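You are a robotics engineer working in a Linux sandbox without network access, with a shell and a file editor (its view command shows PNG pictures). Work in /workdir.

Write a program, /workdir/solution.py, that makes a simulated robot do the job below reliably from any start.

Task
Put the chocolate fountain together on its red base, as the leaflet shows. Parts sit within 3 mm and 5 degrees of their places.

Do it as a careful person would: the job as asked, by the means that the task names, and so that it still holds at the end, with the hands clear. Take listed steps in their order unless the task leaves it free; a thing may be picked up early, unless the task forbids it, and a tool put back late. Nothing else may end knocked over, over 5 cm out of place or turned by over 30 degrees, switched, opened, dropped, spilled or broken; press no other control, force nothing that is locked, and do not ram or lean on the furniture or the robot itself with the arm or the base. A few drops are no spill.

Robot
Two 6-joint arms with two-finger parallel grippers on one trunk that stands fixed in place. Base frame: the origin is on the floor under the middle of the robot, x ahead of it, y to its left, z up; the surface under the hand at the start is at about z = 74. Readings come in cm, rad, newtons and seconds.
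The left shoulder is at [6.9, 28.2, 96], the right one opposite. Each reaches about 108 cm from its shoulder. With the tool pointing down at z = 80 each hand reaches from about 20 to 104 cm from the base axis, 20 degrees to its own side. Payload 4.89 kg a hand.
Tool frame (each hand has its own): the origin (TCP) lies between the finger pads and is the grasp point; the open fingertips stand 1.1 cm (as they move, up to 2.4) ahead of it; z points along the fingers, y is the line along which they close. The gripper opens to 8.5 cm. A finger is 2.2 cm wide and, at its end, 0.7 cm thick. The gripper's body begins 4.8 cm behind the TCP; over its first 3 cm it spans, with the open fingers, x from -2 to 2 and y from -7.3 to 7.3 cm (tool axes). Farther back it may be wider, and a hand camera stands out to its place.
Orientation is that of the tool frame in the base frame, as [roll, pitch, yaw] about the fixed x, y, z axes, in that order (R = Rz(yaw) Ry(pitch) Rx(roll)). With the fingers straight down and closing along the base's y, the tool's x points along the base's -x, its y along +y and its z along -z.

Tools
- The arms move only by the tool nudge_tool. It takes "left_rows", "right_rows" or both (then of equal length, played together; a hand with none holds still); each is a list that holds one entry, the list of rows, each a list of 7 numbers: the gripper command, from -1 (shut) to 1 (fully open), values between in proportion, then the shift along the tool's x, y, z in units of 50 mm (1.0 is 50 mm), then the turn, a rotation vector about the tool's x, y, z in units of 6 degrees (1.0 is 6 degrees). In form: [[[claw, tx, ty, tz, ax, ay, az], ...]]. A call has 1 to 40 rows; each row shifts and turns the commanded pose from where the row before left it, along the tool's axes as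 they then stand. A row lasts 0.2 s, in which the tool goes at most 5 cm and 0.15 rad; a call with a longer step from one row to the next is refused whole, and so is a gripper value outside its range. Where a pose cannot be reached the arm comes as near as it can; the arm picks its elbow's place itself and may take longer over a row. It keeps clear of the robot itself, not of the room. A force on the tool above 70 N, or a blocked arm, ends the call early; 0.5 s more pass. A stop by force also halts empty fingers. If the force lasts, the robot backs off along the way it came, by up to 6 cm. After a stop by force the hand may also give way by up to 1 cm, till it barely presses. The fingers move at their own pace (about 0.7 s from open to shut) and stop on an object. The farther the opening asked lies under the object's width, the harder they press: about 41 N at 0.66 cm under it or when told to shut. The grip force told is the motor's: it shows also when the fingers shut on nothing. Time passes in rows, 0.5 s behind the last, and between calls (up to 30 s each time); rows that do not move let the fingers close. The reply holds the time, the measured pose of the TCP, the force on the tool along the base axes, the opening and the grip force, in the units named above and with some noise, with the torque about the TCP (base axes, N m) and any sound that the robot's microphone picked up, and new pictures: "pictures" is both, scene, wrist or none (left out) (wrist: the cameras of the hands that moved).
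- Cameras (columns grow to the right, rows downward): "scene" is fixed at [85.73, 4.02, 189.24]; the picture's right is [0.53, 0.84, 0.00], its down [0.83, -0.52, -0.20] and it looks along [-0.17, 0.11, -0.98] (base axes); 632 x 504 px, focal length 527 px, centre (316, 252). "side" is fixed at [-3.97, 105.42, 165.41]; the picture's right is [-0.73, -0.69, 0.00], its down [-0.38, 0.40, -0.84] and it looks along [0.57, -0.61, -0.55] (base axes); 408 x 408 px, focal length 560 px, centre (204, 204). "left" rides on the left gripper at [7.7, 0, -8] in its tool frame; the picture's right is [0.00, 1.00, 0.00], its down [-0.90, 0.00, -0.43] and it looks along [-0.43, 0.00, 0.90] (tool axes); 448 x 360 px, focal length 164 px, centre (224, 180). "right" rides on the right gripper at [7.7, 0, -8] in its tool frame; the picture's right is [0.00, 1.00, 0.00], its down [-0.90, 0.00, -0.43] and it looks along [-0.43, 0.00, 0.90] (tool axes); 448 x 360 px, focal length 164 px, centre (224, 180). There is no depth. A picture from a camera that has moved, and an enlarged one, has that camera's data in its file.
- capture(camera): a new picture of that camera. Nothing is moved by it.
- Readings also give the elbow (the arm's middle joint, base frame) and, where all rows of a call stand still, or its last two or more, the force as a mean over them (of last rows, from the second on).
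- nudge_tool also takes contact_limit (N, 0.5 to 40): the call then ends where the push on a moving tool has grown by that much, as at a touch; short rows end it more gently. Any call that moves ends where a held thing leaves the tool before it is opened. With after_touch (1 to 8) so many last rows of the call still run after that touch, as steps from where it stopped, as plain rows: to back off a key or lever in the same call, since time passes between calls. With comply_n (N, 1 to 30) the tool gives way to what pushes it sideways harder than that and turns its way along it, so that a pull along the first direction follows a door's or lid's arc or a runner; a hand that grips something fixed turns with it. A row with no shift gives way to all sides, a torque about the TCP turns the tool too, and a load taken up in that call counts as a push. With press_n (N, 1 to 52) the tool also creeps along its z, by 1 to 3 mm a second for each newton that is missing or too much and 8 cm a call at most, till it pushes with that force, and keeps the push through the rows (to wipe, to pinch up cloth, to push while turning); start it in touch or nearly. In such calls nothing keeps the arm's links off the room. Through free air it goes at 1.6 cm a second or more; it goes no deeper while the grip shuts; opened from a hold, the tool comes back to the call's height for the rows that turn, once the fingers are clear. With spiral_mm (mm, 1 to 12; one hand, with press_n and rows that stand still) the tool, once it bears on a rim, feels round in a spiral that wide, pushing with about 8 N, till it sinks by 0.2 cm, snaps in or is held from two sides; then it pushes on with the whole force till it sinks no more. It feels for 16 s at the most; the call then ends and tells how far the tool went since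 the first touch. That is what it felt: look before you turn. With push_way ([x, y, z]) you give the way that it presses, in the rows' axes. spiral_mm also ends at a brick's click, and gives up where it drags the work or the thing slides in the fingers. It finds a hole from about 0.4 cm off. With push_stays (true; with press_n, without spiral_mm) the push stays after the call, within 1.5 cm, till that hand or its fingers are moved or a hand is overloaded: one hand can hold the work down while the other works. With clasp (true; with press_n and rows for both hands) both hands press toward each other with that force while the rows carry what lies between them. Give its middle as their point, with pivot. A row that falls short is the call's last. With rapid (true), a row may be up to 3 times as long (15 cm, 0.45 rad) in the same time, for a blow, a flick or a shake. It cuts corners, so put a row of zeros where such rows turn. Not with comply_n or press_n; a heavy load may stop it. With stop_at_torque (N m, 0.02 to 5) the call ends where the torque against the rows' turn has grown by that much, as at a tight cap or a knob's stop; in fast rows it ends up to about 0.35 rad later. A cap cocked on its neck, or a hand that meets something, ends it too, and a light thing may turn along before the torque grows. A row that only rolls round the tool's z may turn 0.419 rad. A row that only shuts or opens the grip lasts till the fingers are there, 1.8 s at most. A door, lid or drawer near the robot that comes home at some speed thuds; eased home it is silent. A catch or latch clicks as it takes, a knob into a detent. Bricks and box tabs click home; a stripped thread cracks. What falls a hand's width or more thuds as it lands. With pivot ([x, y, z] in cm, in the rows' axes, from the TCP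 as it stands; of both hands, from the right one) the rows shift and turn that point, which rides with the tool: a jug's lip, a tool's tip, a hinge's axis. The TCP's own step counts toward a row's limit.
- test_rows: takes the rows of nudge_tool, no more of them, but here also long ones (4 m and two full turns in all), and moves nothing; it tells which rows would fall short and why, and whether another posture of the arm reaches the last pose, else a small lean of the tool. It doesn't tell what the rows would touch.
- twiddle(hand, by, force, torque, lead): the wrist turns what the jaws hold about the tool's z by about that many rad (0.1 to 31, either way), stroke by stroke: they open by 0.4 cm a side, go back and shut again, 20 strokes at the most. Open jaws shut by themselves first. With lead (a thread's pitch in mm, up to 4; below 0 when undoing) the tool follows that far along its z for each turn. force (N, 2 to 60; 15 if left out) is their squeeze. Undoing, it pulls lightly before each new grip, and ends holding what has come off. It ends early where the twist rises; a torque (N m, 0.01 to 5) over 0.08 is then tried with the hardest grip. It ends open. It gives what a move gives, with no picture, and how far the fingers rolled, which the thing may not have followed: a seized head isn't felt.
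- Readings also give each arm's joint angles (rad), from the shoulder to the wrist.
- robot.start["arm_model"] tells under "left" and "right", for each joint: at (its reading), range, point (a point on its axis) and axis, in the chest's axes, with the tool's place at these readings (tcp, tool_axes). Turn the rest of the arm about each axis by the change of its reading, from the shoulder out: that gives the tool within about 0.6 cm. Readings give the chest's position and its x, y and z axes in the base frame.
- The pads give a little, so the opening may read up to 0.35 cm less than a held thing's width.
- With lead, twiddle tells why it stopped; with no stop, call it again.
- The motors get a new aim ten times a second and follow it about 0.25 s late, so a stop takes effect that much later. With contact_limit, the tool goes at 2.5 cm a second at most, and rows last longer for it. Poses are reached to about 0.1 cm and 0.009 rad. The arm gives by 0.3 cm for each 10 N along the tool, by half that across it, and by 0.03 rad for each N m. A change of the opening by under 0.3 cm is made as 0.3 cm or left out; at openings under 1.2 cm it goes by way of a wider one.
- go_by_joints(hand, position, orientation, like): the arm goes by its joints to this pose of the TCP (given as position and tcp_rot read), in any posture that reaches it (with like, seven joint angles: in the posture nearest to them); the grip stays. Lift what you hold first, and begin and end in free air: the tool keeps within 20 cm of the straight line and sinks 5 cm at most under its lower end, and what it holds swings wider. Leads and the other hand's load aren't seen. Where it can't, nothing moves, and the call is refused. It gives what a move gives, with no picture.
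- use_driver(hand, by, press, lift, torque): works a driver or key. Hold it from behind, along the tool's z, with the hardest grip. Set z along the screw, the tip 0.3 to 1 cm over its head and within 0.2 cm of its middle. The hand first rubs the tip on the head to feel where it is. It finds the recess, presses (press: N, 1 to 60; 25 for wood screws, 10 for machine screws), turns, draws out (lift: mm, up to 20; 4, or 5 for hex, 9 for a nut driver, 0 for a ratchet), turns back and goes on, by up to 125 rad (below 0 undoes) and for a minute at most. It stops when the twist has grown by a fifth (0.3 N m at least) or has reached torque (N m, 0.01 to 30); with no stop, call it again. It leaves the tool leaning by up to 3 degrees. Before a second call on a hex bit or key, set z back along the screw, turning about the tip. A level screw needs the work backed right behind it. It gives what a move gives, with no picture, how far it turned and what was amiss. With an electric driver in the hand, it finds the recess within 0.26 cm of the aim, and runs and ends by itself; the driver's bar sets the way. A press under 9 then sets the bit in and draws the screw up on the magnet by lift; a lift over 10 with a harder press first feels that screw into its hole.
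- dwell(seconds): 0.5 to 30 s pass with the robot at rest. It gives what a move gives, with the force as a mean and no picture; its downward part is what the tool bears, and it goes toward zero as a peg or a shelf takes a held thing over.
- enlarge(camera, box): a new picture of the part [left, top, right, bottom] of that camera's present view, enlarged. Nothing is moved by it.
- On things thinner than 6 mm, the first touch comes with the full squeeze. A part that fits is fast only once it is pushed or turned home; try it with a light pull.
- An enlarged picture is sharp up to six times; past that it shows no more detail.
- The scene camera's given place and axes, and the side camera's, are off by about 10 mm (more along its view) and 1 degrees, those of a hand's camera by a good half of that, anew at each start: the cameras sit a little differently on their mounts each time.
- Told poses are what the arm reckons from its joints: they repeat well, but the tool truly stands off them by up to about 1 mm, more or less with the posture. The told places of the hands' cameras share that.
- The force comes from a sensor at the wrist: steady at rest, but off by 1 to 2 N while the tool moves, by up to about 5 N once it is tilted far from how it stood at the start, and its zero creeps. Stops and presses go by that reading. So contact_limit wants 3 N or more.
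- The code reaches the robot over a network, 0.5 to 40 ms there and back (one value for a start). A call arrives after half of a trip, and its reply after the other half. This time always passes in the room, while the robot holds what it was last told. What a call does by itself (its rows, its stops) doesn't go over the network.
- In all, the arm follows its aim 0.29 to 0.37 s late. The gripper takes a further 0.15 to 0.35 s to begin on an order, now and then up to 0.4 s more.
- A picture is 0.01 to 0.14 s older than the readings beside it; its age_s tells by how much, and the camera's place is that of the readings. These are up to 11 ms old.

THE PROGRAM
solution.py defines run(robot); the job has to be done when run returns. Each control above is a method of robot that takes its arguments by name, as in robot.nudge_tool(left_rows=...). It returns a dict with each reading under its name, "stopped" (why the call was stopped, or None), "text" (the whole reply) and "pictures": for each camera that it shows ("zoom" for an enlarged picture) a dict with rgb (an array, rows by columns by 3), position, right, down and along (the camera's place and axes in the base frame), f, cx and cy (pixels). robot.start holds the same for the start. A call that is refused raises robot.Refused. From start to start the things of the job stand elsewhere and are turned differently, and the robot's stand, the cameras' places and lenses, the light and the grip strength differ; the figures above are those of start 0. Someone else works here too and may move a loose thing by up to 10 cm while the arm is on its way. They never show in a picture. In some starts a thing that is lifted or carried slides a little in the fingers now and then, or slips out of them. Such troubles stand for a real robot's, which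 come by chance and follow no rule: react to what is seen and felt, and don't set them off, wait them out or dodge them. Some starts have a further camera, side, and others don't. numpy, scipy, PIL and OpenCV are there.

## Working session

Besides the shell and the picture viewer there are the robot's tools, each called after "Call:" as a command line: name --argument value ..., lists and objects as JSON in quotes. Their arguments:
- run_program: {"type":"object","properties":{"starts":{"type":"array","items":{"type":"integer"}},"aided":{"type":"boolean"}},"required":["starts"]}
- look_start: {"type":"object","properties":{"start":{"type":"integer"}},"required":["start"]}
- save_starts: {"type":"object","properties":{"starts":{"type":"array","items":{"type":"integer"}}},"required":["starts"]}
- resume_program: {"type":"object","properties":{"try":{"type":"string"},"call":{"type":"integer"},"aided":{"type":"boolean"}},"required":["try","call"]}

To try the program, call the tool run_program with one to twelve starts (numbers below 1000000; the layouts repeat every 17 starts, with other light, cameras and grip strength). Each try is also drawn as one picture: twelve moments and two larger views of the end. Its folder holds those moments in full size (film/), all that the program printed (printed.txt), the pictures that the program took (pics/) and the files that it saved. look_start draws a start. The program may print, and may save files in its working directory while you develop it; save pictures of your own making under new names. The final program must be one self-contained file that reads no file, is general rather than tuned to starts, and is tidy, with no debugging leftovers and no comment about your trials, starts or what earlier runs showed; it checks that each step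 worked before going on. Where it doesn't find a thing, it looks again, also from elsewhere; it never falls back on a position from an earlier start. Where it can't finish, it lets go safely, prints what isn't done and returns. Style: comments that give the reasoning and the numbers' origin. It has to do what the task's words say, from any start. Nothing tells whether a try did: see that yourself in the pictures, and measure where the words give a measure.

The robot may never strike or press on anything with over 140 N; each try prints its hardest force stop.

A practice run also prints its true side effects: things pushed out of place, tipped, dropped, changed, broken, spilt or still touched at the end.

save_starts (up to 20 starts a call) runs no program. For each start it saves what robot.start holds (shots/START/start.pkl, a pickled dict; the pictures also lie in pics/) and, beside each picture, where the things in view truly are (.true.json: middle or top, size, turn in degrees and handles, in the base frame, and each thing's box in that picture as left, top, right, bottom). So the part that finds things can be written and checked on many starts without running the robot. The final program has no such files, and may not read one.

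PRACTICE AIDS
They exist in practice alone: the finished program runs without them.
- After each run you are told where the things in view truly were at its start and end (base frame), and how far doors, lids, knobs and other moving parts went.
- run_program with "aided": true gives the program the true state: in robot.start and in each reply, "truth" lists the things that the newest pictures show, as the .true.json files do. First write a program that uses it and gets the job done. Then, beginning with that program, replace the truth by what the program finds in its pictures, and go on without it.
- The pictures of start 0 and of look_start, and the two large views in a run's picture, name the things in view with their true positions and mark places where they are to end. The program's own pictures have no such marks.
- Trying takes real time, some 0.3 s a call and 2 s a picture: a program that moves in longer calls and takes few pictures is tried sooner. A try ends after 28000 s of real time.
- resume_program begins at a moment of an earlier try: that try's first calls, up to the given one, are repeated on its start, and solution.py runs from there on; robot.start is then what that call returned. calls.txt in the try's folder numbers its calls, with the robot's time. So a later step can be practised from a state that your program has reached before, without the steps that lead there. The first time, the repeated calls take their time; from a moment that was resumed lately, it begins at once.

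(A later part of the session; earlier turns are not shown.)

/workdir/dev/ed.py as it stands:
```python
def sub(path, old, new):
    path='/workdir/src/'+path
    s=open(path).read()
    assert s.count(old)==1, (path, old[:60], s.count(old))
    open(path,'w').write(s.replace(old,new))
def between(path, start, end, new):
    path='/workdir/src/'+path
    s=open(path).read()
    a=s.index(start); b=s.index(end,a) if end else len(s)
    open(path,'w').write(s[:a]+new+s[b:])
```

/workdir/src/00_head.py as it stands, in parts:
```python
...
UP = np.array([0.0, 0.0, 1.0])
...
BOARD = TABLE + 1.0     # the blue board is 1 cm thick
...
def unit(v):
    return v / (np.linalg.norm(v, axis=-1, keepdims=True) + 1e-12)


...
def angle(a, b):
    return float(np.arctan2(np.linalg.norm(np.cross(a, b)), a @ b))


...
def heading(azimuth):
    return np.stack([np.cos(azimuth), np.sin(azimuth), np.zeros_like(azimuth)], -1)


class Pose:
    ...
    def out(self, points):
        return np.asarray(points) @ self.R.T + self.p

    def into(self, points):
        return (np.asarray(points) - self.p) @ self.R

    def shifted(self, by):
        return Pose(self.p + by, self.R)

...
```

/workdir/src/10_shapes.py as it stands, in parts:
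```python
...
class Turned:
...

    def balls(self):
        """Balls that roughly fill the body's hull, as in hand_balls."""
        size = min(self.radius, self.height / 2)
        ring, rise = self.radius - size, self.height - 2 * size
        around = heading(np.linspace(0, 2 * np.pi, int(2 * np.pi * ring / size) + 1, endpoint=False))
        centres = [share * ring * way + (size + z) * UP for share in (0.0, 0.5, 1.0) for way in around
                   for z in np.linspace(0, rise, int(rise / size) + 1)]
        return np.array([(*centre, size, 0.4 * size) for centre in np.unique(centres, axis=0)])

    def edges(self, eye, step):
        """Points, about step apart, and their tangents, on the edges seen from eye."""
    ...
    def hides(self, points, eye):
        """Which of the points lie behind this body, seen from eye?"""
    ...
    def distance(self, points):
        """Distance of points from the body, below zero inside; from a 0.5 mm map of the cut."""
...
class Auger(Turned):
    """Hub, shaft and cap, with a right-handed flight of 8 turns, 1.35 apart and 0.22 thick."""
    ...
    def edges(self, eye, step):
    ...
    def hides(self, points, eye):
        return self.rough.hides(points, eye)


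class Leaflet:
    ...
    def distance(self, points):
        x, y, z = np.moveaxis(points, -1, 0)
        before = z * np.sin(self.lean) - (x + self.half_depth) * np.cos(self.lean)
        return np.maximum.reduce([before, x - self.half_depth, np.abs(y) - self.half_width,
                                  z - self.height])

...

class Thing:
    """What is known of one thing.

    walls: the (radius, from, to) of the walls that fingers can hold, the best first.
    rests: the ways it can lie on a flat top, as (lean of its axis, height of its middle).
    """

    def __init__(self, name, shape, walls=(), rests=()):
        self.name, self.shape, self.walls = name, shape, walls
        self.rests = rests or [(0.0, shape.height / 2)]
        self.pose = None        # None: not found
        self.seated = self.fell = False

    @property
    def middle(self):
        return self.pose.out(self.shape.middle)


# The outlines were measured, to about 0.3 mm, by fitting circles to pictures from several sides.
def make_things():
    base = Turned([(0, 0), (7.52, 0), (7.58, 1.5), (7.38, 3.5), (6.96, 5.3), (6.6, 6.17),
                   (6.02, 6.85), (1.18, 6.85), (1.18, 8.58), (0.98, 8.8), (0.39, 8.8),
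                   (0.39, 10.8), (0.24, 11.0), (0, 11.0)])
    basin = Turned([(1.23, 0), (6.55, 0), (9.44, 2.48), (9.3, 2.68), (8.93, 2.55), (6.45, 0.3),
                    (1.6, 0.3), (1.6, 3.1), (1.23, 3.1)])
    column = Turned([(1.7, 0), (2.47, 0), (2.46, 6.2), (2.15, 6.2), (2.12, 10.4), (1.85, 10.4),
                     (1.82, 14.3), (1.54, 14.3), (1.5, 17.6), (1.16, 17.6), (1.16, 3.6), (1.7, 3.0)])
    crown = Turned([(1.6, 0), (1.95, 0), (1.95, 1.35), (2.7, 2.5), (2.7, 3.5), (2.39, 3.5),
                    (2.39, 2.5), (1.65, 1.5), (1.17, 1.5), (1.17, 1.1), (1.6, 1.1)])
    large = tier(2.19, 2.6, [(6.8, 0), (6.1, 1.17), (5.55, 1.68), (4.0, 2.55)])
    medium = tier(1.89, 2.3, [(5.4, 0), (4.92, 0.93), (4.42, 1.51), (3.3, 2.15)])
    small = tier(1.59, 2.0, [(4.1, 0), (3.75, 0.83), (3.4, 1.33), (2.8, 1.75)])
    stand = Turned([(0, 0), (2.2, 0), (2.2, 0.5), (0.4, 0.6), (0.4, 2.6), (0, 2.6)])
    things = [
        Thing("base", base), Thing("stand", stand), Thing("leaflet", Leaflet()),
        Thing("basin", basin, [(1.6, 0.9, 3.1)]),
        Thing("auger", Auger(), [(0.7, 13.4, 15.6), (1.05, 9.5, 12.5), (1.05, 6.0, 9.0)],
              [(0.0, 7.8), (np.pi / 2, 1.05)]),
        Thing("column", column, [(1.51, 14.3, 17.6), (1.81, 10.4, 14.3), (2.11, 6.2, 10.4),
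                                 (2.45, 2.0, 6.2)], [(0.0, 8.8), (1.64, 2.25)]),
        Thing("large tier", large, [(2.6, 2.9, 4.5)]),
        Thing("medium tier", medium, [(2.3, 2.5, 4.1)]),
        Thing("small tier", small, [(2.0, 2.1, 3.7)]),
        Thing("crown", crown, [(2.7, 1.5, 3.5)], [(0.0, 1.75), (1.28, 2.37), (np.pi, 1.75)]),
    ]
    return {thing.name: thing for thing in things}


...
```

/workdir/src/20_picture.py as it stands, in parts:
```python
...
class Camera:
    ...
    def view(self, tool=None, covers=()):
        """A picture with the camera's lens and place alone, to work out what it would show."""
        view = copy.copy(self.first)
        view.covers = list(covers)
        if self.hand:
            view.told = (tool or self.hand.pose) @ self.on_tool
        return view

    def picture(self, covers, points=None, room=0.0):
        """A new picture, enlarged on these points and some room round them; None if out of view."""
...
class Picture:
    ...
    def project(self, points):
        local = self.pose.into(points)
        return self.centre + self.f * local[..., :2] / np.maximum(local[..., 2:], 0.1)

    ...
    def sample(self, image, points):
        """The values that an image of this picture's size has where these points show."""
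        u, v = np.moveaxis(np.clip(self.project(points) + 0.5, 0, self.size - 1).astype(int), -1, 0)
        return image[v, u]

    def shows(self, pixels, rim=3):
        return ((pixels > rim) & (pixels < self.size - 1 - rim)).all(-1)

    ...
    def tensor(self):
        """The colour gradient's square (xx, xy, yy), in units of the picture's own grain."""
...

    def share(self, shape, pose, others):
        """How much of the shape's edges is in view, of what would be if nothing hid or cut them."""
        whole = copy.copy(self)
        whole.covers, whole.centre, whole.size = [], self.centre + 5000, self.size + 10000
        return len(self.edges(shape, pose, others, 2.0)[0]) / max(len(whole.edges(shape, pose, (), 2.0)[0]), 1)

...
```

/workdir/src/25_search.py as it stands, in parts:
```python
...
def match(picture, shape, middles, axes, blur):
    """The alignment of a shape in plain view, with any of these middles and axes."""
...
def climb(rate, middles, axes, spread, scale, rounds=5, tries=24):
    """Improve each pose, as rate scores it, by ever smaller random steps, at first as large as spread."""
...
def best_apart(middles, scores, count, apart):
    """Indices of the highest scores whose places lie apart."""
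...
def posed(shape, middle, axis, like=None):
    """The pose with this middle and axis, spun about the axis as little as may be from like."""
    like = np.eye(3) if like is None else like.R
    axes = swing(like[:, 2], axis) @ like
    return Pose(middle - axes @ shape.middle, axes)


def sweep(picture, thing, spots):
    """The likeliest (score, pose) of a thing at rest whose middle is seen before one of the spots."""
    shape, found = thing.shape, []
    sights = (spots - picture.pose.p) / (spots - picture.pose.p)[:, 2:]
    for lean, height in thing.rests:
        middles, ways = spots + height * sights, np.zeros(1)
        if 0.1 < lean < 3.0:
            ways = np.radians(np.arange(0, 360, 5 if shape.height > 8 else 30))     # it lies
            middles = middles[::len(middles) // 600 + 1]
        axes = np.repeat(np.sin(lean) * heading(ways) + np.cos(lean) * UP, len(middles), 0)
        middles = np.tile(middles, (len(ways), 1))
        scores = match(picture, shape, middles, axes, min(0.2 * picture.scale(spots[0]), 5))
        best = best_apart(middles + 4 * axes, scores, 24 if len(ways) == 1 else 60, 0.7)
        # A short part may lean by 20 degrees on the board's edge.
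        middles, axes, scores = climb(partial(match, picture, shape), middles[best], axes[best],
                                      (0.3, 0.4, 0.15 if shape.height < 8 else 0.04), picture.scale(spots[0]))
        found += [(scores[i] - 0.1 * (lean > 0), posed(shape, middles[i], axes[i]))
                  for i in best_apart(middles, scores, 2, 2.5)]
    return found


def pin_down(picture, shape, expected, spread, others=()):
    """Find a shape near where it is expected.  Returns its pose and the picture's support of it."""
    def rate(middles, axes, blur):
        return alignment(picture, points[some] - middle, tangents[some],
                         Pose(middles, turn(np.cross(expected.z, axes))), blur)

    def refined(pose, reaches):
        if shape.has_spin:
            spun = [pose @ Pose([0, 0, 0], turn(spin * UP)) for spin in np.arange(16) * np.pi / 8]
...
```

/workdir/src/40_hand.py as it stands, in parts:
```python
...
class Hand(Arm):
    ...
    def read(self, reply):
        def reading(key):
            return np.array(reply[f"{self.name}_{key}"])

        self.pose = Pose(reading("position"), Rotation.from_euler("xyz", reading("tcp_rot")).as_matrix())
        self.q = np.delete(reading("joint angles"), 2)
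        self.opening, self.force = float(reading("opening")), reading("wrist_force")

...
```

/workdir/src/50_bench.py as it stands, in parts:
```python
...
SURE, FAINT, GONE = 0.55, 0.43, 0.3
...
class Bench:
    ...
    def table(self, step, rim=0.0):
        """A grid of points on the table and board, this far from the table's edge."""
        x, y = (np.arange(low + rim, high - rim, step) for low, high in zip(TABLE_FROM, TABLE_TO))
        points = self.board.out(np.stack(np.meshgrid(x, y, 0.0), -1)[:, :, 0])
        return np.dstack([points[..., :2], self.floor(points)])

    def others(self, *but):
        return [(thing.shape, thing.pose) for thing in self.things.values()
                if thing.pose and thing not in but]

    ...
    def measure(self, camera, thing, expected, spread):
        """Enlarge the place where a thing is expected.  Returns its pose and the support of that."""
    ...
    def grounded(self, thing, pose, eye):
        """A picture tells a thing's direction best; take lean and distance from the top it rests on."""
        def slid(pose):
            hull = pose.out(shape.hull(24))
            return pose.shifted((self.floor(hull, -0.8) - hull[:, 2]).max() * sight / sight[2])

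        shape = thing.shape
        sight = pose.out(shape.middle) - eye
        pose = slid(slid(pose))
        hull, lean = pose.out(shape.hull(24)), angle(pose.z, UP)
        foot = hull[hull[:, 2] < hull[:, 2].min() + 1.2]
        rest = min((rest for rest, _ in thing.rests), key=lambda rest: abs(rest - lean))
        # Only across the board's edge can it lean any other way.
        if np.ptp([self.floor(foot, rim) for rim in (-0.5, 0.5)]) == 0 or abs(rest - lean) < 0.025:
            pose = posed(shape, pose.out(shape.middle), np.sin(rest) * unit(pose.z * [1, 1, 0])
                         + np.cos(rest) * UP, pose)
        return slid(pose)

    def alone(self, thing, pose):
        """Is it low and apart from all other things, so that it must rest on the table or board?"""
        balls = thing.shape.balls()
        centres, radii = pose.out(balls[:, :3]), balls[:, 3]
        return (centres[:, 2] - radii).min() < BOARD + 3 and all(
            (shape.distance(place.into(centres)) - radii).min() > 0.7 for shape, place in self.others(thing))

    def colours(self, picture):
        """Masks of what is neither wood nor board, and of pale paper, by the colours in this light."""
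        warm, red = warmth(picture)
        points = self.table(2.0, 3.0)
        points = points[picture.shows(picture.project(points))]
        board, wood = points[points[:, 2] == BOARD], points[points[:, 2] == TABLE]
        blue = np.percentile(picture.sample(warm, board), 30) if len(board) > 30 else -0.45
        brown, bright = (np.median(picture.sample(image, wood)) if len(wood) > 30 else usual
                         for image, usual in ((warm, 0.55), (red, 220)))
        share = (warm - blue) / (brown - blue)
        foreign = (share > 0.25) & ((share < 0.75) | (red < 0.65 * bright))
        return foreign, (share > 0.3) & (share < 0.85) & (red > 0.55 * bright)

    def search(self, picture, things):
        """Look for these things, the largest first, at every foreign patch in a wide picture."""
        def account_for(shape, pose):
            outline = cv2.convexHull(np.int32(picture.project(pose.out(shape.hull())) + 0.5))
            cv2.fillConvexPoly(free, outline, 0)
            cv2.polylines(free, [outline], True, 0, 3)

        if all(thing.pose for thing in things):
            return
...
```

Call:
run_program --starts '[35,38,40,41,43,44,46,47,49,50,42,66]' --aided true

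```text
start 35: the program ran to its end; ended at 462 s after 282 calls; force stops 0; side effects: none; picture: runs/010_start35/film.png
truly, at the start (base frame, cm): fountain base middle [64.6, 12.7, 80.5], turned 87.0 degrees; fountain basin middle [61.1, -8.5, 76.6], turned 180.0 degrees; spiral auger middle [56.8, -25.1, 83.4], turned -91.0 degrees; fountain column middle [77.0, -11.9, 83.8], turned -155.0 degrees; large fountain tier middle [70.8, 29.6, 77.2], turned -91.0 degrees; medium fountain tier middle [60.7, 48.2, 77.0], turned -117.0 degrees; small fountain tier middle [48.7, 30.7, 76.6], turned 110.0 degrees; fountain crown middle [76.3, 53.0, 76.3], turned 78.0 degrees; blue fountain board middle [64.9, 9.7, 75.8], turned -91.0 degrees
truly, at the end (base frame, cm): fountain base middle [64.6, 12.7, 80.5], turned 87.0 degrees; fountain basin middle [64.6, 12.7, 83.6], turned -165.0 degrees; spiral auger middle [64.6, 12.7, 91.6], turned -67.0 degrees; fountain column middle [64.6, 12.6, 91.2], turned -139.0 degrees; large fountain tier middle [64.7, 12.6, 88.2], turned -106.0 degrees; medium fountain tier middle [64.6, 12.6, 92.6], turned -148.0 degrees; small fountain tier middle [64.6, 12.6, 96.7], turned 170.0 degrees; fountain crown middle [64.6, 12.6, 100.6], turned 32.0 degrees
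The fountain is put together.

start 38: the program ran to its end; ended at 561 s after 353 calls; force stops 0; side effects: none; picture: runs/010_start38/film.png
truly, at the start (base frame, cm): fountain base middle [73.0, 9.6, 80.5], turned 74.0 degrees; fountain basin middle [73.7, -12.8, 76.6], turned -90.0 degrees; spiral auger middle [64.2, -26.3, 83.4], turned -90.0 degrees; fountain column middle [74.6, -28.4, 83.8], turned 28.0 degrees; large fountain tier middle [77.1, 28.7, 77.2], turned -90.0 degrees; medium fountain tier middle [66.6, 51.2, 77.0], turned -62.0 degrees; small fountain tier middle [54.9, 22.8, 76.6], turned -27.0 degrees; fountain crown middle [82.1, 43.3, 76.7], turned 83.0 degrees; fountain leaflet middle [98.0, 39.0, 87.3], turned -90.0 degrees; blue fountain board middle [71.6, 8.7, 75.8], turned -90.0 degrees
truly, at the end (base frame, cm): fountain base middle [73.0, 9.6, 80.5], turned 74.0 degrees; fountain basin middle [73.0, 9.6, 83.6], turned -76.0 degrees; spiral auger middle [73.0, 9.6, 91.6], turned -72.0 degrees; fountain column middle [73.0, 9.6, 91.2], turned 59.0 degrees; large fountain tier middle [73.0, 9.7, 88.2], turned -90.0 degrees; medium fountain tier middle [73.0, 9.6, 92.6], turned -97.0 degrees; small fountain tier middle [73.0, 9.6, 96.7], turned 18.0 degrees; fountain crown middle [73.0, 9.7, 100.6], turned 123.0 degrees
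Setback: the basin slipped out of the fingers.
Setback: the medium tier slipped out of the fingers.
Setback: the crown slipped out of the fingers.
The fountain is put together.

start 40: the program ran to its end; ended at 436 s after 280 calls; force stops 0; side effects: none; picture: runs/010_start40/film.png
truly, at the start (base frame, cm): fountain base middle [68.3, 0.5, 80.5], turned -179.0 degrees; fountain basin middle [63.5, -21.5, 76.6], turned -90.0 degrees; spiral auger middle [54.0, -35.0, 83.4], turned -90.0 degrees; fountain column middle [61.7, -37.4, 83.8], turned -139.0 degrees; large fountain tier middle [67.0, 20.0, 77.2], turned -90.0 degrees; medium fountain tier middle [55.5, 33.5, 77.0], turned -90.0 degrees; small fountain tier middle [47.4, 21.8, 76.8], turned 105.0 degrees; fountain crown middle [66.4, 41.0, 76.7], turned -62.0 degrees; fountain leaflet middle [87.8, 30.2, 87.3], turned -90.0 degrees; blue fountain board middle [61.5, 0.0, 75.8], turned -90.0 degrees
truly, at the end (base frame, cm): fountain base middle [68.3, 0.5, 80.5], turned -179.0 degrees; fountain basin middle [68.4, 0.5, 83.6], turned -30.0 degrees; spiral auger middle [68.3, 0.4, 91.6], turned -55.0 degrees; fountain column middle [68.4, 0.4, 91.2], turned -109.0 degrees; large fountain tier middle [68.4, 0.4, 88.2], turned -90.0 degrees; medium fountain tier middle [68.4, 0.4, 92.6], turned -105.0 degrees; small fountain tier middle [68.3, 0.4, 96.7], turned 104.0 degrees; fountain crown middle [68.4, 0.3, 100.6], turned -77.0 degrees
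The fountain is put together.

start 41: the program ran to its end; ended at 438 s after 278 calls; force stops 0; side effects: none; picture: runs/010_start41/film.png
truly, at the start (base frame, cm): fountain base middle [78.0, 3.9, 80.5], turned -15.0 degrees; fountain basin middle [75.0, -16.1, 76.6], turned -92.0 degrees; spiral auger middle [65.0, -29.2, 83.4], turned -92.0 degrees; fountain column middle [74.1, -32.3, 83.8], turned -155.0 degrees; large fountain tier middle [77.9, 22.5, 77.2], turned -94.0 degrees; medium fountain tier middle [71.4, 44.2, 77.0], turned -26.0 degrees; small fountain tier middle [56.4, 28.9, 76.4], turned 165.0 degrees; fountain crown middle [84.7, 43.5, 76.7], turned -75.0 degrees; blue fountain board middle [73.7, 5.5, 75.8], turned -92.0 degrees
truly, at the end (base frame, cm): fountain base middle [78.0, 3.9, 80.5], turned -15.0 degrees; fountain basin middle [78.0, 4.0, 83.6], turned -121.0 degrees; spiral auger middle [78.0, 4.0, 91.6], turned -118.0 degrees; fountain column middle [78.0, 4.0, 91.2], turned -140.0 degrees; large fountain tier middle [78.0, 4.0, 88.2], turned -79.0 degrees; medium fountain tier middle [78.0, 4.0, 92.6], turned -41.0 degrees; small fountain tier middle [78.0, 4.0, 96.7], turned -120.0 degrees; fountain crown middle [78.0, 4.0, 100.6], turned -91.0 degrees
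The fountain is put together.

start 43: the program ran to its end; ended at 433 s after 277 calls; force stops 0; side effects: none; picture: runs/010_start43/film.png
truly, at the start (base frame, cm): fountain base middle [74.6, 14.8, 80.5], turned -5.0 degrees; fountain basin middle [71.8, -4.1, 76.6], turned 92.0 degrees; spiral auger middle [68.2, -18.5, 83.4], turned -90.0 degrees; fountain column middle [89.0, 7.2, 83.8], turned 81.0 degrees; large fountain tier middle [76.7, 35.0, 77.2], turned 116.0 degrees; medium fountain tier middle [73.9, 53.1, 77.0], turned -133.0 degrees; small fountain tier middle [58.7, 33.1, 76.5], turned 159.0 degrees; fountain crown middle [86.4, 56.4, 76.7], turned -75.0 degrees
truly, at the end (base frame, cm): fountain base middle [74.6, 14.8, 80.5], turned -5.0 degrees; fountain basin middle [74.6, 14.8, 83.6], turned 107.0 degrees; spiral auger middle [74.6, 14.9, 91.6], turned -74.0 degrees; fountain column middle [74.7, 14.8, 91.2], turned 80.0 degrees; large fountain tier middle [74.7, 14.9, 88.2], turned 101.0 degrees; medium fountain tier middle [74.7, 14.9, 92.6], turned -163.0 degrees; small fountain tier middle [74.7, 14.9, 96.7], turned -125.0 degrees; fountain crown middle [74.7, 14.9, 100.6], turned -106.0 degrees
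The fountain is put together.

start 44: the program ran to its end; ended at 457 s after 289 calls; force stops 0; side effects: none; picture: runs/010_start44/film.png
truly, at the start (base frame, cm): fountain base middle [68.6, 9.8, 80.5], turned -81.0 degrees; fountain basin middle [64.9, -11.6, 76.6], turned 7.0 degrees; spiral auger middle [59.0, -25.0, 83.4], turned -90.0 degrees; fountain column middle [80.3, -21.8, 83.8], turned -93.0 degrees; large fountain tier middle [72.4, 28.3, 77.2], turned 80.0 degrees; medium fountain tier middle [60.5, 43.5, 77.0], turned -90.0 degrees; small fountain tier middle [48.7, 28.5, 76.4], turned -142.0 degrees; fountain crown middle [74.5, 45.0, 76.7], turned -90.0 degrees; fountain leaflet middle [92.8, 40.9, 87.3], turned -90.0 degrees; blue fountain board middle [66.5, 10.0, 75.8], turned -90.0 degrees
truly, at the end (base frame, cm): fountain base middle [68.6, 9.8, 80.5], turned -81.0 degrees; fountain basin middle [68.6, 9.8, 83.6], turned 82.0 degrees; spiral auger middle [68.6, 9.8, 91.6], turned -65.0 degrees; fountain column middle [68.6, 9.7, 91.2], turned -108.0 degrees; large fountain tier middle [68.6, 9.8, 88.2], turned 65.0 degrees; medium fountain tier middle [68.7, 9.8, 92.6], turned -105.0 degrees; small fountain tier middle [68.6, 9.8, 96.7], turned 86.0 degrees; fountain crown middle [68.6, 9.8, 100.6], turned -135.0 degrees
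Setback: the left hand does not see the small tier.
The fountain is put together.

start 46: the program ran to its end; ended at 462 s after 298 calls; force stops 0; side effects: none; picture: runs/010_start46/film.png
truly, at the start (base frame, cm): fountain base middle [84.0, 1.4, 80.5], turned -86.0 degrees; fountain basin middle [73.4, -20.7, 76.6], turned 167.0 degrees; spiral auger middle [69.0, -35.0, 83.4], turned -90.0 degrees; fountain column middle [90.0, -37.3, 83.8], turned -123.0 degrees; large fountain tier middle [82.0, 20.0, 77.2], turned -90.0 degrees; medium fountain tier middle [73.1, 37.5, 77.0], turned -83.0 degrees; small fountain tier middle [60.4, 18.3, 76.7], turned 19.0 degrees; fountain crown middle [88.4, 38.0, 76.7], turned -161.0 degrees; fountain leaflet middle [103.0, 29.0, 87.3], turned -90.0 degrees
truly, at the end (base frame, cm): fountain base middle [84.0, 1.4, 80.5], turned -86.0 degrees; fountain basin middle [84.1, 1.4, 83.6], turned -134.0 degrees; spiral auger middle [84.0, 1.5, 91.6], turned -23.0 degrees; fountain column middle [84.1, 1.5, 91.2], turned -78.0 degrees; large fountain tier middle [84.1, 1.4, 88.2], turned -75.0 degrees; medium fountain tier middle [84.2, 1.5, 92.6], turned -83.0 degrees; small fountain tier middle [84.1, 1.4, 96.7], turned 106.0 degrees; fountain crown middle [84.1, 1.5, 100.6], turned -178.0 degrees
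Setback: the small tier slipped out of the fingers.
The fountain is put together.

start 47: the program ran to its end; ended at 439 s after 306 calls; force stops 0; side effects: none; picture: runs/010_start47/film.png
truly, at the start (base frame, cm): fountain base middle [72.2, 4.0, 80.5], turned 87.0 degrees; fountain basin middle [78.5, -16.5, 76.6], turned -90.0 degrees; spiral auger middle [69.0, -30.0, 83.4], turned -90.0 degrees; fountain column middle [83.1, -34.6, 83.8], turned 97.0 degrees; large fountain tier middle [82.0, 25.0, 77.2], turned -90.0 degrees; medium fountain tier middle [70.5, 38.5, 77.0], turned -90.0 degrees; small fountain tier middle [65.0, 19.3, 76.8], turned -68.0 degrees; fountain crown middle [80.4, 44.7, 76.7], turned 5.0 degrees
truly, at the end (base frame, cm): fountain base middle [72.2, 4.0, 80.5], turned 87.0 degrees; fountain basin middle [72.2, 4.0, 83.6], turned -60.0 degrees; spiral auger middle [72.2, 4.0, 91.6], turned -58.0 degrees; fountain column middle [72.3, 4.0, 91.2], turned 67.0 degrees; large fountain tier middle [72.3, 3.9, 88.2], turned -105.0 degrees; medium fountain tier middle [72.3, 4.0, 92.6], turned -106.0 degrees; small fountain tier middle [72.3, 4.0, 96.7], turned -72.0 degrees; fountain crown middle [81.8, 36.5, 76.7], turned -5.0 degrees
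Setback: the crown slipped out of the fingers.
Setback: no hand can take the crown to its seat.
Setback: no hand can take the crown to its seat.
Setback: no hand can take the crown to its seat.
Setback: no hand can take the crown to its seat.
Setback: no hand can take the crown to its seat.
Setback: no hand can take the crown to its seat.
Setback: no hand can take the crown to its seat.
Setback: no hand can take the crown to its seat.
Setback: no hand can take the crown to its seat.
Not in place: crown.

start 49: the program ran to its end; ended at 481 s after 296 calls; force stops 0; side effects: none; picture: runs/010_start49/film.png
truly, at the start (base frame, cm): fountain base middle [69.9, 12.6, 80.5], turned -116.0 degrees; fountain basin middle [67.9, -10.5, 76.6], turned -91.0 degrees; spiral auger middle [58.1, -23.9, 83.4], turned -91.0 degrees; fountain column middle [95.3, -23.0, 76.2], turned 89.0 degrees; large fountain tier middle [72.0, 30.9, 77.2], turned -91.0 degrees; medium fountain tier middle [60.7, 44.6, 77.0], turned -91.0 degrees; small fountain tier middle [55.1, 30.1, 76.8], turned -178.0 degrees; fountain crown middle [72.6, 46.0, 76.7], turned -56.0 degrees; blue fountain board middle [66.2, 11.0, 75.8], turned -91.0 degrees
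truly, at the end (base frame, cm): fountain base middle [69.9, 12.6, 80.5], turned -116.0 degrees; fountain basin middle [69.9, 12.5, 83.6], turned -76.0 degrees; spiral auger middle [70.0, 12.5, 91.6], turned -64.0 degrees; fountain column middle [69.9, 12.5, 91.2], turned 113.0 degrees; large fountain tier middle [69.9, 12.5, 88.2], turned -91.0 degrees; medium fountain tier middle [70.0, 12.5, 92.6], turned -121.0 degrees; small fountain tier middle [69.9, 12.5, 96.7], turned 167.0 degrees; fountain crown middle [69.9, 12.5, 100.6], turned -73.0 degrees
The fountain is put together.

start 50: the program ran to its end; ended at 544 s after 335 calls; force stops 0; side effects: none; picture: runs/010_start50/film.png
truly, at the start (base frame, cm): fountain base middle [76.5, 10.0, 80.5], turned -90.0 degrees; fountain basin middle [78.5, -11.5, 76.6], turned -90.0 degrees; spiral auger middle [69.0, -25.0, 83.4], turned -90.0 degrees; fountain column middle [86.1, -25.8, 83.8], turned -7.0 degrees; large fountain tier middle [82.4, 25.9, 77.2], turned -90.0 degrees; medium fountain tier middle [70.5, 43.5, 77.0], turned -90.0 degrees; small fountain tier middle [57.7, 24.8, 76.4], turned 110.0 degrees; fountain crown middle [81.1, 47.8, 76.7], turned 162.0 degrees
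truly, at the end (base frame, cm): fountain base middle [76.5, 10.0, 80.5], turned -90.0 degrees; fountain basin middle [76.5, 10.0, 83.6], turned -60.0 degrees; spiral auger middle [76.5, 10.0, 91.6], turned -20.0 degrees; fountain column middle [76.5, 10.0, 91.2], turned 6.0 degrees; large fountain tier middle [76.5, 10.0, 88.2], turned -90.0 degrees; medium fountain tier middle [76.5, 10.0, 92.6], turned -121.0 degrees; small fountain tier middle [76.5, 10.0, 96.7], turned -175.0 degrees; fountain crown middle [76.5, 10.0, 100.6], turned 147.0 degrees
Setback: the auger slipped out of the fingers.
Setback: the column slipped out of the fingers.
The fountain is put together.

start 42: the program ran to its end; ended at 450 s after 284 calls; force stops 0; side effects: none; picture: runs/010_start42/film.png
truly, at the start (base frame, cm): fountain base middle [65.4, -2.8, 80.5], turned 180.0 degrees; fountain basin middle [72.3, -24.4, 76.6], turned 119.0 degrees; spiral auger middle [54.0, -35.0, 83.4], turned -90.0 degrees; fountain column middle [56.7, -41.8, 83.8], turned -25.0 degrees; large fountain tier middle [67.0, 20.0, 77.2], turned -90.0 degrees; medium fountain tier middle [55.5, 33.5, 77.0], turned -90.0 degrees; small fountain tier middle [42.6, -12.4, 76.4], turned -54.0 degrees; fountain crown middle [69.3, 44.0, 76.2], turned 87.0 degrees; blue fountain board middle [61.5, 0.0, 75.8], turned -90.0 degrees
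truly, at the end (base frame, cm): fountain base middle [65.4, -2.8, 80.5], turned 180.0 degrees; fountain basin middle [65.4, -2.9, 83.6], turned 149.0 degrees; spiral auger middle [65.4, -2.8, 91.6], turned -62.0 degrees; fountain column middle [65.4, -2.9, 91.2], turned 20.0 degrees; large fountain tier middle [65.4, -2.8, 88.2], turned -91.0 degrees; medium fountain tier middle [65.4, -2.8, 92.6], turned -106.0 degrees; small fountain tier middle [65.4, -2.8, 96.7], turned -112.0 degrees; fountain crown middle [65.5, -2.8, 100.6], turned 57.0 degrees
The fountain is put together.

start 66: the program ran to its end; ended at 583 s after 369 calls; force stops 0; side effects: none; picture: runs/010_start66/film.png
truly, at the start (base frame, cm): fountain base middle [69.9, 12.6, 80.5], turned -116.0 degrees; fountain basin middle [67.9, -10.5, 76.6], turned -91.0 degrees; spiral auger middle [58.1, -23.9, 83.4], turned -91.0 degrees; fountain column middle [95.3, -23.0, 76.2], turned 89.0 degrees; large fountain tier middle [72.0, 30.9, 77.2], turned -91.0 degrees; medium fountain tier middle [60.7, 44.6, 77.0], turned -91.0 degrees; small fountain tier middle [55.1, 30.1, 76.8], turned -178.0 degrees; fountain crown middle [72.6, 46.0, 76.7], turned -56.0 degrees; blue fountain board middle [66.2, 11.0, 75.8], turned -91.0 degrees; fountain leaflet middle [93.6, 38.9, 87.3], turned -89.0 degrees
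truly, at the end (base frame, cm): fountain base middle [69.9, 12.6, 80.5], turned -116.0 degrees; fountain basin middle [69.9, 12.5, 83.6], turned -76.0 degrees; spiral auger middle [69.9, 12.5, 91.6], turned -69.0 degrees; fountain column middle [70.0, 12.5, 91.2], turned 111.0 degrees; large fountain tier middle [70.0, 12.5, 88.2], turned -92.0 degrees; medium fountain tier middle [70.0, 12.5, 92.6], turned -165.0 degrees; small fountain tier middle [69.9, 12.5, 96.7], turned 168.0 degrees; fountain crown middle [70.0, 12.4, 100.6], turned -99.0 degrees
Setback: the left hand does not see the basin.
Setback: the large tier slipped out of the fingers.
Setback: the medium tier slipped out of the fingers.
The fountain is put together.
```

```bash
cd /workdir; cat > dev/slips.py <<'P'
import sys,re,glob
def short(l): return re.sub(r'\s+',' ',re.sub(r'rot \[[^]]*\]|off \[[^]]*\]mm|F \[[^]]*\]|stopped in.*?(?=miss|$)|n=\d+|sp=\S+| d=\[[^]]*\]','',l)).replace('[ ','[')[:150]
for f in sorted(glob.glob(f'/workdir/runs/{sys.argv[1]}_start*/log.txt')):
    L=open(f).read().splitlines();last='';cur=''
    for i,l in enumerate(L):
        m=re.search(r'\] (FETCH|SEAT|LINE_UP|SLIDE_ON|PUT_DOWN|RECOVER)(.*)',l)
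        if m:
            last=m.group(1);t0=l[:8]
            if last=='FETCH': cur=m.group(2).split(None,1)[1].strip()
        if 'held thing left' in l and 'STOPPED' in l:
            row=re.search(r'row \d+',l).group(0)
            prev=[x for x in L[:i] if ' rows ' in x][-1]
            nxt=[x for x in L[i:] if ' rows ' in x][0]
            print(f.split('/')[-2],cur,last,'from',t0,l[:8],row,'|',re.search(r'at \[[^]]*\]',prev).group(0),'->',re.search(r'at \[[^]]*\]',nxt).group(0))
            after=[x for x in L[i:] if re.search(rf'(left|right) {cur} s=',x)][:1] or [x for x in L[i:] if re.search(rf'scene {cur} s=',x)][1:2]
            for x in after: print('     ',short(x))
P
python3 dev/slips.py 009; python3 dev/slips.py 010; grep -h SOUND runs/010*/log.txt | cut -c1-150 | head
```

```text
009_start19 large tier FETCH from [ 242.4  [ 273.1  row 7 | at [65.86 23.28 80.24] -> at [65.86 23.29 85.28]
      [298.3 c190] m085 left large tier s=0.98 mid=[65.36 23.06 77.18] ax=[-0.19 -0.02 100. ] ERR [-0.04 0.06 -0.02] tilt 0
010_start38 basin SEAT from [ 112.4  [ 116.2  row 7 | at [ 73.68 -11.99  83.78] -> at [72.51 -0.51 94.14]
      [147.1 c107] m059 left basin s=0.95 mid=[71.2 -7.18 76.64] ax=[-0.11 -0.16 100. ] ERR [-0.2 0.02 0.04] tilt 0
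010_start38 medium tier SEAT from [ 370.4  [ 374.9  row 13 | at [66.49 52.68 84.8 ] -> at [ 72.45  21.03 106.98]
      [397.7 c248] m106 left medium tier s=0.98 mid=[73.03 26.09 77.06] ax=[-0.28 0.08 100. ] ERR [-0.07 0.19 0.06] tilt 0
010_start38 crown SEAT from [ 494.5  [ 498.7  row 9 | at [81.76 44.01 83.94] -> at [ 77.7   23.81 102.89]
      [520.3 c325] m131 left crown s=0.84 mid=[78.16 26.28 77.44] ax=[-48.81 -82.43 28.7 ] ERR [-0.14 0.18 0.04] tilt 73
010_start46 small tier FETCH from [ 339.1  [ 358.6  row 6 | at [60.58 18.11 79.59] -> at [60.56 18.12 84.19]
      [380.3 c243] m103 left small tier s=0.95 mid=[59.34 17.76 76.51] ax=[-17.09 0.19 98.53] ERR [0.04 -0.14 0.01] tilt 10
010_start47 crown SEAT from [ 398.2  [ 401.8  row 5 | at [80.29 45.61 84.09] -> at [80.92 38.06 90.58]
      [411.7 c266] m109 scene crown s=0.78 mid=[81.66 36.5 76.81] ax=[-0.24 0.08 -100. ] ERR [-0.14 0. 0.11] tilt 180
010_start50 auger SEAT from [ 162.7  [ 169.1  row 12 | at [ 68.82 -24.55  97.05] -> at [ 73.73  -2.19 105.47]
      [204.9 c133] m067 left auger s=0.80 mid=[73.06 -7.62 83. ] ax=[-0.04 0.08 100. ] ERR [0.06 0.18 0.2 ] tilt 0
010_start50 column FETCH from [ 245.0  [ 273.3  row 6 | at [ 85.41 -26.1   92.28] -> at [ 85.41 -26.1   96.87]
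      [301.9 c187] m086 right column s=0.85 mid=[86.12 -25.69 83.78] ax=[0.07 -0.07 100. ] ERR [0.02 0.01 -0.02] tilt 0
010_start66 large tier FETCH from [ 324.4  [ 351.1  row 7 | at [72.2  31.54 80.36] -> at [72.19 31.52 85.37]
      [376.4 c232] m105 left large tier s=0.95 mid=[72.12 31.15 77.26] ax=[-0.16 -0.08 100. ] ERR [0.12 0.15 0.06] tilt 0
010_start66 medium tier FETCH from [ 413.6  [ 432.8  row 8 | at [60.79 45.67 80.04] -> at [60.75 45.68 85.  ]
      [454.9 c286] m125 left medium tier s=0.98 mid=[60.6 44.72 77.06] ax=[0.12 0.23 100. ] ERR [0. 0.12 0.06] tilt 0
[ 116.2 c86]    SOUND heard: thud
[ 374.9 c231]    SOUND heard: thud
[ 498.7 c310]    SOUND heard: thud
[ 169.1 c113]    SOUND heard: thud
```

```bash
cd /workdir && python3 - <<'P'
# in-hand changes of the load (slides) and supports
import re,glob,numpy as np,collections
S=collections.defaultdict(list)
for f in sorted(glob.glob('runs/010_start*/log.txt'))+sorted(glob.glob('runs/009_start*/log.txt')):
    cur=None;held=False;first=False
    for l in open(f):
        m=re.search(r'\] FETCH (\w+) (.*?) *$',l)
        if m: cur=m.group(2)
        if ' rows ' in l:
            h='miss' in l
            if h and not held: first=True
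            held=h
        m=re.search(r'(m\d+) (left|right) (.*?) s=(\S+) n=(\d+) sp=(\S+) mid=\[(.*?)\] d=\[(.*?)\] ax=\[(.*?)\] ERR \[(.*?)\] tilt (\d+)',l)
        if m and held:
            d=np.array(m.group(8).split(),float);e=np.array(m.group(10).split(),float)
            key=(m.group(3),'load' if m.group(3)==cur else 'guide of '+cur)
            S[key].append((float(m.group(4)),np.linalg.norm(e[:2]),e[2]))
            if m.group(3)==cur:
                if np.linalg.norm(d)>0.25 and not first: print(f[5:16],m.group(1),cur,m.group(4),d,'err',e,'tilt',m.group(11))
                first=False
for k,v in S.items():
    v=np.array(v);print(k,len(v),'supp',np.percentile(v[:,0],[0,5,50]).round(2),'lat',np.percentile(v[:,1],[50,95,100]).round(2),'z',np.percentile(v[:,2],[0,50,100]).round(2))
P
for d in runs/010_start*; do echo -n "$(grep -c SLIDE_ON $d/log.txt)/$(awk '/SLIDE_ON/{f=1;n=0} f&&/ rows /{n++} f&&/ 1 rows/{printf "%d,",n; f=0}' $d/log.txt) "; done
```

```text
010_start38 m082 column 0.87 [ 0.03 -0.   -0.37] err [-0.05 -0.07  0.01] tilt 0
009_start19 m047 basin 0.93 [ 0.15 -0.12 -0.47] err [ 0.07 -0.    0.16] tilt 1
009_start19 m089 large tier 0.95 [ 0.06  0.21 -0.73] err [-0.16  0.19 -0.04] tilt 3
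('basin', 'load') 55 supp [0.84 0.89 0.97] lat [0.09 0.18 0.2 ] z [-0.1   0.03  0.17]
('base', 'guide of basin') 54 supp [0.8  0.83 0.9 ] lat [0.1  0.16 0.17] z [0.07 0.16 0.22]
('auger', 'load') 56 supp [0.65 0.75 0.84] lat [0.08 0.14 0.22] z [-0.24 -0.07  0.13]
('basin', 'guide of auger') 55 supp [0.79 0.81 0.89] lat [0.11 0.16 0.22] z [-0.05  0.02  0.09]
('column', 'load') 68 supp [0.63 0.71 0.87] lat [0.07 0.13 0.16] z [-0.15 -0.02  0.2 ]
('basin', 'guide of column') 60 supp [0.75 0.77 0.87] lat [0.09 0.17 0.17] z [-0.08  0.    0.11]
('large tier', 'load') 53 supp [0.89 0.91 0.95] lat [0.15 0.25 0.29] z [-0.14 -0.04  0.09]
('column', 'guide of large tier') 53 supp [0.75 0.81 0.9 ] lat [0.15 0.24 0.28] z [-0.03  0.08  0.2 ]
('medium tier', 'load') 53 supp [0.79 0.89 0.94] lat [0.15 0.26 0.28] z [-0.1  -0.04  0.1 ]
('column', 'guide of medium tier') 52 supp [0.77 0.81 0.91] lat [0.16 0.28 0.29] z [0.02 0.09 0.16]
('small tier', 'load') 55 supp [0.74 0.78 0.91] lat [0.13 0.24 0.26] z [-0.1  -0.01  0.09]
('column', 'guide of small tier') 55 supp [0.74 0.79 0.91] lat [0.16 0.25 0.29] z [0.02 0.08 0.18]
('crown', 'load') 58 supp [0.75 0.79 0.9 ] lat [0.12 0.27 0.34] z [-0.11 -0.02  0.09]
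('column', 'guide of crown') 56 supp [0.65 0.7  0.92] lat [0.16 0.3  0.33] z [0.   0.07 0.17]
7/4,4,4,4,4,4,4, 7/4,4,4,4,4,4,4, 7/4,4,4,4,4,4,4, 7/4,4,4,4,4,4,4, 7/4,4,4,4,4,4,4, 7/4,4,4,4,4,4,4, 7/4,4,4,4,4,4,4, 7/4,4,4,4,4,4,4, 6/4,4,4,4,4,4, 7/4,4,4,4,4,4,4, 7/4,4,4,4,4,4,4, 7/4,4,4,4,4,4,4, 
```

```bash
cd /workdir/dev && python3 - <<'P'
from ed import *
# ---- shapes: rests as leans
sub('10_shapes.py','''    def balls(self):
''','''    def level(self, lean):
        """How high its middle is when it touches a flat top with its axis at this lean."""
        r, z = (self.rough.outline - [0, self.height / 2]).T
        return (np.multiply.outer(np.sin(lean), r) - np.multiply.outer(np.cos(lean), z)).max(-1)

    def balls(self):
''')
between('10_shapes.py','class Thing:','    @property\n    def middle','''class Thing:
    """What is known of one thing.

    walls: the (radius, from, to) of the walls that fingers can hold, the best first.
    rests: the leans of its axis at which it can lie on a flat top; they follow from its hull.
    brim: a point of a tier's cut, in the wall 1 cm from the rim, and that wall's slant.
    """

    def __init__(self, name, shape, walls=(), rests=(0.0,), brim=None):
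        self.name, self.shape, self.walls, self.rests, self.brim = name, shape, walls, rests, brim
        self.pose = None        # None: not found
        self.seated = self.fell = False

''')
between('10_shapes.py','        Thing("auger", Auger()','    ]\n    return {','''        Thing("auger", Auger(), [(0.7, 13.4, 15.6), (1.05, 9.5, 12.5), (1.05, 6.0, 9.0)], (0.0, 1.57, np.pi)),
        Thing("column", column, [(1.51, 14.3, 17.6), (1.81, 10.4, 14.3), (2.11, 6.2, 10.4),
                                 (2.45, 2.0, 6.2)], (0.0, 1.64, np.pi)),
        Thing("large tier", large, [(2.6, 2.9, 4.5)], (0.0, 2.38, np.pi), (6.15, 0.85, 0.54)),
        Thing("medium tier", medium, [(2.3, 2.5, 4.1)], (0.0, 2.26, np.pi), (4.82, 0.85, 0.5)),
        Thing("small tier", small, [(2.0, 2.1, 3.7)], (0.0, 2.12, np.pi), (3.58, 0.85, 0.44)),
        Thing("crown", crown, [(2.7, 1.5, 3.5)], (0.0, 1.28, np.pi)),
''')
sub('10_shapes.py','(0.0, 1.57, np.pi)','(0.0, 1.57)')
sub('10_shapes.py','''# The outlines were measured''','''OVERTURNED = 1.9        # a part that leans more than this has to be righted before it can be seated


# The outlines were measured''')

between('25_search.py','def sweep(','def pin_down(','''def sweep(picture, shape, lean, spots):
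    """The likeliest (score, pose) of a shape with this lean and its middle at one of the spots."""
    ways, scale = np.zeros(1), picture.scale(spots[0])
    if 0.1 < lean < 3.0:
        ways = np.radians(np.arange(0, 360, 5 if shape.height > 8 else 30))     # it lies
        spots = spots[::len(spots) // 600 + 1]
    axes = np.repeat(np.sin(lean) * heading(ways) + np.cos(lean) * UP, len(spots), 0)
    middles = np.tile(spots, (len(ways), 1))
    scores = match(picture, shape, middles, axes, min(0.2 * scale, 5))
    best = best_apart(middles + 4 * axes, scores, 24 if len(ways) == 1 else 60, 0.7)
    # A short part may lean by 20 degrees on the board's edge.
    middles, axes, scores = climb(partial(match, picture, shape), middles[best], axes[best],
                                  (0.3, 0.4, 0.15 if shape.height < 8 else 0.04), scale)
    return [(scores[i], posed(shape, middles[i], axes[i])) for i in best_apart(middles, scores, 2, 2.5)]


def scatter(picture, shape, spots):
    """The likeliest (score, pose) of a shape that leans any way, up to 3 cm over one of the spots."""
    random, scale = np.random.default_rng(0), picture.scale(spots[0])
    count = len(spots) * (400 if shape.height > 8 else 200)
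    axes = unit(random.normal(size=(count, 3)))
    middles = spots[random.integers(len(spots), size=count)] + random.uniform(-0.25, 0.25, (count, 3))
    middles[:, 2] += shape.level(np.arccos(axes[:, 2])) + random.uniform(-0.5, 3.0, count)
    scores = match(picture, shape, middles, axes, min(0.25 * scale, 5))
    best = best_apart(middles + 4 * axes, scores, 200, 1.0)
    middles, axes, scores = climb(partial(match, picture, shape), middles[best], axes[best],
                                  (0.4, 0.8, 0.6 / np.hypot(shape.radius, shape.height / 2)), scale, 7)
    return [(scores[i], posed(shape, middles[i], axes[i])) for i in best_apart(middles + 2 * axes, scores, 6, 1.5)]


''')
sub('20_picture.py','''    def share(self, shape, pose, others):''','''    def rub_out(self, known):
        """Take the edges of these (shape, pose) out of the picture, so that a search passes them by."""
        lines = np.zeros(self.size[::-1], np.uint8)
        for shape, pose in known:
            if isinstance(shape, Turned):
                u, v = (self.project(self.edges(shape, pose, known, 1.5)[0]) + 0.5).astype(int).T
                lines[v, u] = 1
        self.tensor[cv2.dilate(lines, cv2.getStructuringElement(cv2.MORPH_ELLIPSE, (7, 7))) > 0] = 0
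        self._fields = {}

    def share(self, shape, pose, others):''')

sub('50_bench.py','rest = min((rest for rest, _ in thing.rests), key=lambda rest: abs(rest - lean))','rest = min(thing.rests, key=lambda rest: abs(rest - lean))')
between('50_bench.py','    def search(self, picture, things):',None,'''    def unexplained(self, picture):
        """A mask of the picture without the things whose places are known."""
        free = np.ones(picture.size[::-1], np.uint8)
        for shape, pose in self.others():
            hull = pose.out(shape.hull())
            hull = hull[picture.pose.into(hull)[:, 2] > 3]
            if len(hull) > 2:
                outline = cv2.convexHull(np.int32(picture.project(hull) + 0.5))
                cv2.fillConvexPoly(free, outline, 0)
                cv2.polylines(free, [outline], True, 0, 3)
        return free

    def patches(self, picture):
        """For each foreign patch in a wide picture: a close-up, and the table's spots behind it."""
        # Thin lines of mixed colour, as along the board's edge, are no things.
        foreign = cv2.morphologyEx(self.colours(picture)[0] * self.unexplained(picture),
                                   cv2.MORPH_OPEN, np.ones((3, 3), np.uint8))
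        grid = self.table(0.5, 2.0)
        marked = picture.shows(picture.project(grid)) & (picture.sample(foreign, grid) > 0)
        for arm, _ in picture.covers:
            marked[marked] = ~arm.hides(grid[marked], picture.pose.p)
        marked = cv2.morphologyEx(np.uint8(marked), cv2.MORPH_OPEN, np.ones((2, 2), np.uint8))
        # Fill in the bores, and the sides that mirror the wood.
        marked = cv2.dilate(marked, np.ones((3, 3), np.uint8))
        marked = cv2.morphologyEx(marked, cv2.MORPH_CLOSE, cv2.getStructuringElement(2, (7, 7)))
        count, labels = cv2.connectedComponents(marked)
        patches = [grid[labels == label] for label in range(1, count)]
        patches = sorted((spots for spots in patches if len(spots) > 30), key=len)[-14:]
        patches = [(picture.camera.picture(picture.covers, spots, 5.0), spots) for spots in patches]
        return [(close_up, spots) for close_up, spots in patches if close_up]

    def search(self, picture, things, leasts=(SURE, FAINT)):
        """Look for the lost ones of these things, the largest first, on the table in a wide picture."""
        patches = [] if all(thing.pose for thing in things) else self.patches(picture)
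        for least, thing in product(leasts, things):
            if thing.pose:
                continue
            free = self.unexplained(picture)
            patches = [(close_up, spots[picture.sample(free, spots) > 0]) for close_up, spots in patches]
            if thing.name == "auger" and not thing.fell:
                # The thin auger is told best by the white disc that it stands on.
                both = self.identify(patches, Thing("auger on its stand", Auger(on_stand=True)), least)
                if both:
                    self.things["stand"].pose, thing.pose = both, both.shifted(0.6 * UP)
            thing.pose = thing.pose or self.identify(patches, thing, least)
        return patches

    def identify(self, patches, thing, least):
        """The pose of the thing at rest in one of these patches, or None."""
        guesses = []
        for (close_up, spots), lean in product(patches, thing.rests):
            if len(spots) > 15 and (thing.fell or lean < OVERTURNED):
                sights = spots - close_up.pose.p
                middles = spots + thing.shape.level(lean) * sights / sights[:, 2:]
                guesses += [(score - 0.1 * (lean > 0 and not thing.fell), pose, close_up.camera)
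                            for score, pose in sweep(close_up, thing.shape, lean, middles)]
        return self.confirm(thing, guesses, least)

    def confirm(self, thing, guesses, least):
        """The best of these (score, pose, camera), each checked in a picture of its own; or None."""
        best, most = None, least
        for _, guess, camera in sorted(guesses, key=lambda guess: -guess[0])[:6]:
            pose, support = self.measure(camera, thing, guess, (0.5, 1.2, 0.1))
            if support > most:
                best, most = self.settled(thing, pose, camera), support
            if support > SURE + 0.07 and not thing.fell:    # upside down it looks much the same
                break
        return best
''')
between('50_bench.py','    def alone(self','    def colours(','''    def settled(self, thing, pose, camera):
        """The pose as seen, or grounded if the thing is low and touches no other."""
        balls = thing.shape.balls()
        centres, radii = pose.out(balls[:, :3]), balls[:, 3]
        gaps = [(shape.distance(place.into(centres)) - radii).min() for shape, place in self.others(thing)]
        # The fixed camera tells a distance only to some 2 cm: too little to see one thing on another.
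        if (centres[:, 2] - radii).min() < BOARD + 4 and (min(gaps, default=1) > 0.7 or not camera.hand):
            return self.grounded(thing, pose, camera.view().pose.p)
        if angle(pose.z, UP) < 0.025:
            return posed(thing.shape, pose.out(thing.shape.middle), UP, pose)
        return pose

''')
P
grep -n "alone\|grounded\|\.rests\|sweep(" ../src/*.py
```

```text
../src/10_shapes.py:188:        self.name, self.shape, self.walls, self.rests, self.brim = name, shape, walls, rests, brim
../src/20_picture.py:15:        """A picture with the camera's lens and place alone, to work out what it would show."""
../src/25_search.py:76:def sweep(picture, shape, lean, spots):
../src/50_bench.py:49:    def grounded(self, thing, pose, eye):
../src/50_bench.py:60:        rest = min(thing.rests, key=lambda rest: abs(rest - lean))
../src/50_bench.py:68:        """The pose as seen, or grounded if the thing is low and touches no other."""
../src/50_bench.py:74:            return self.grounded(thing, pose, camera.view().pose.p)
../src/50_bench.py:142:        for (close_up, spots), lean in product(patches, thing.rests):
../src/50_bench.py:147:                            for score, pose in sweep(close_up, thing.shape, lean, middles)]
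../src/60_plan.py:119:            for lean, height in thing.rests:
../src/65_survey.py:75:            for _, guess in sweep(picture, aloft, grid) if picture else []:
../src/65_survey.py:109:                elif self.alone(thing, pose):
../src/65_survey.py:110:                    thing.pose = self.grounded(thing, pose, picture.pose.p)
../src/70_job.py:23:        if self.alone(thing, pose):
../src/70_job.py:24:            pose = self.grounded(thing, pose, hand.camera.view().pose.p)
```

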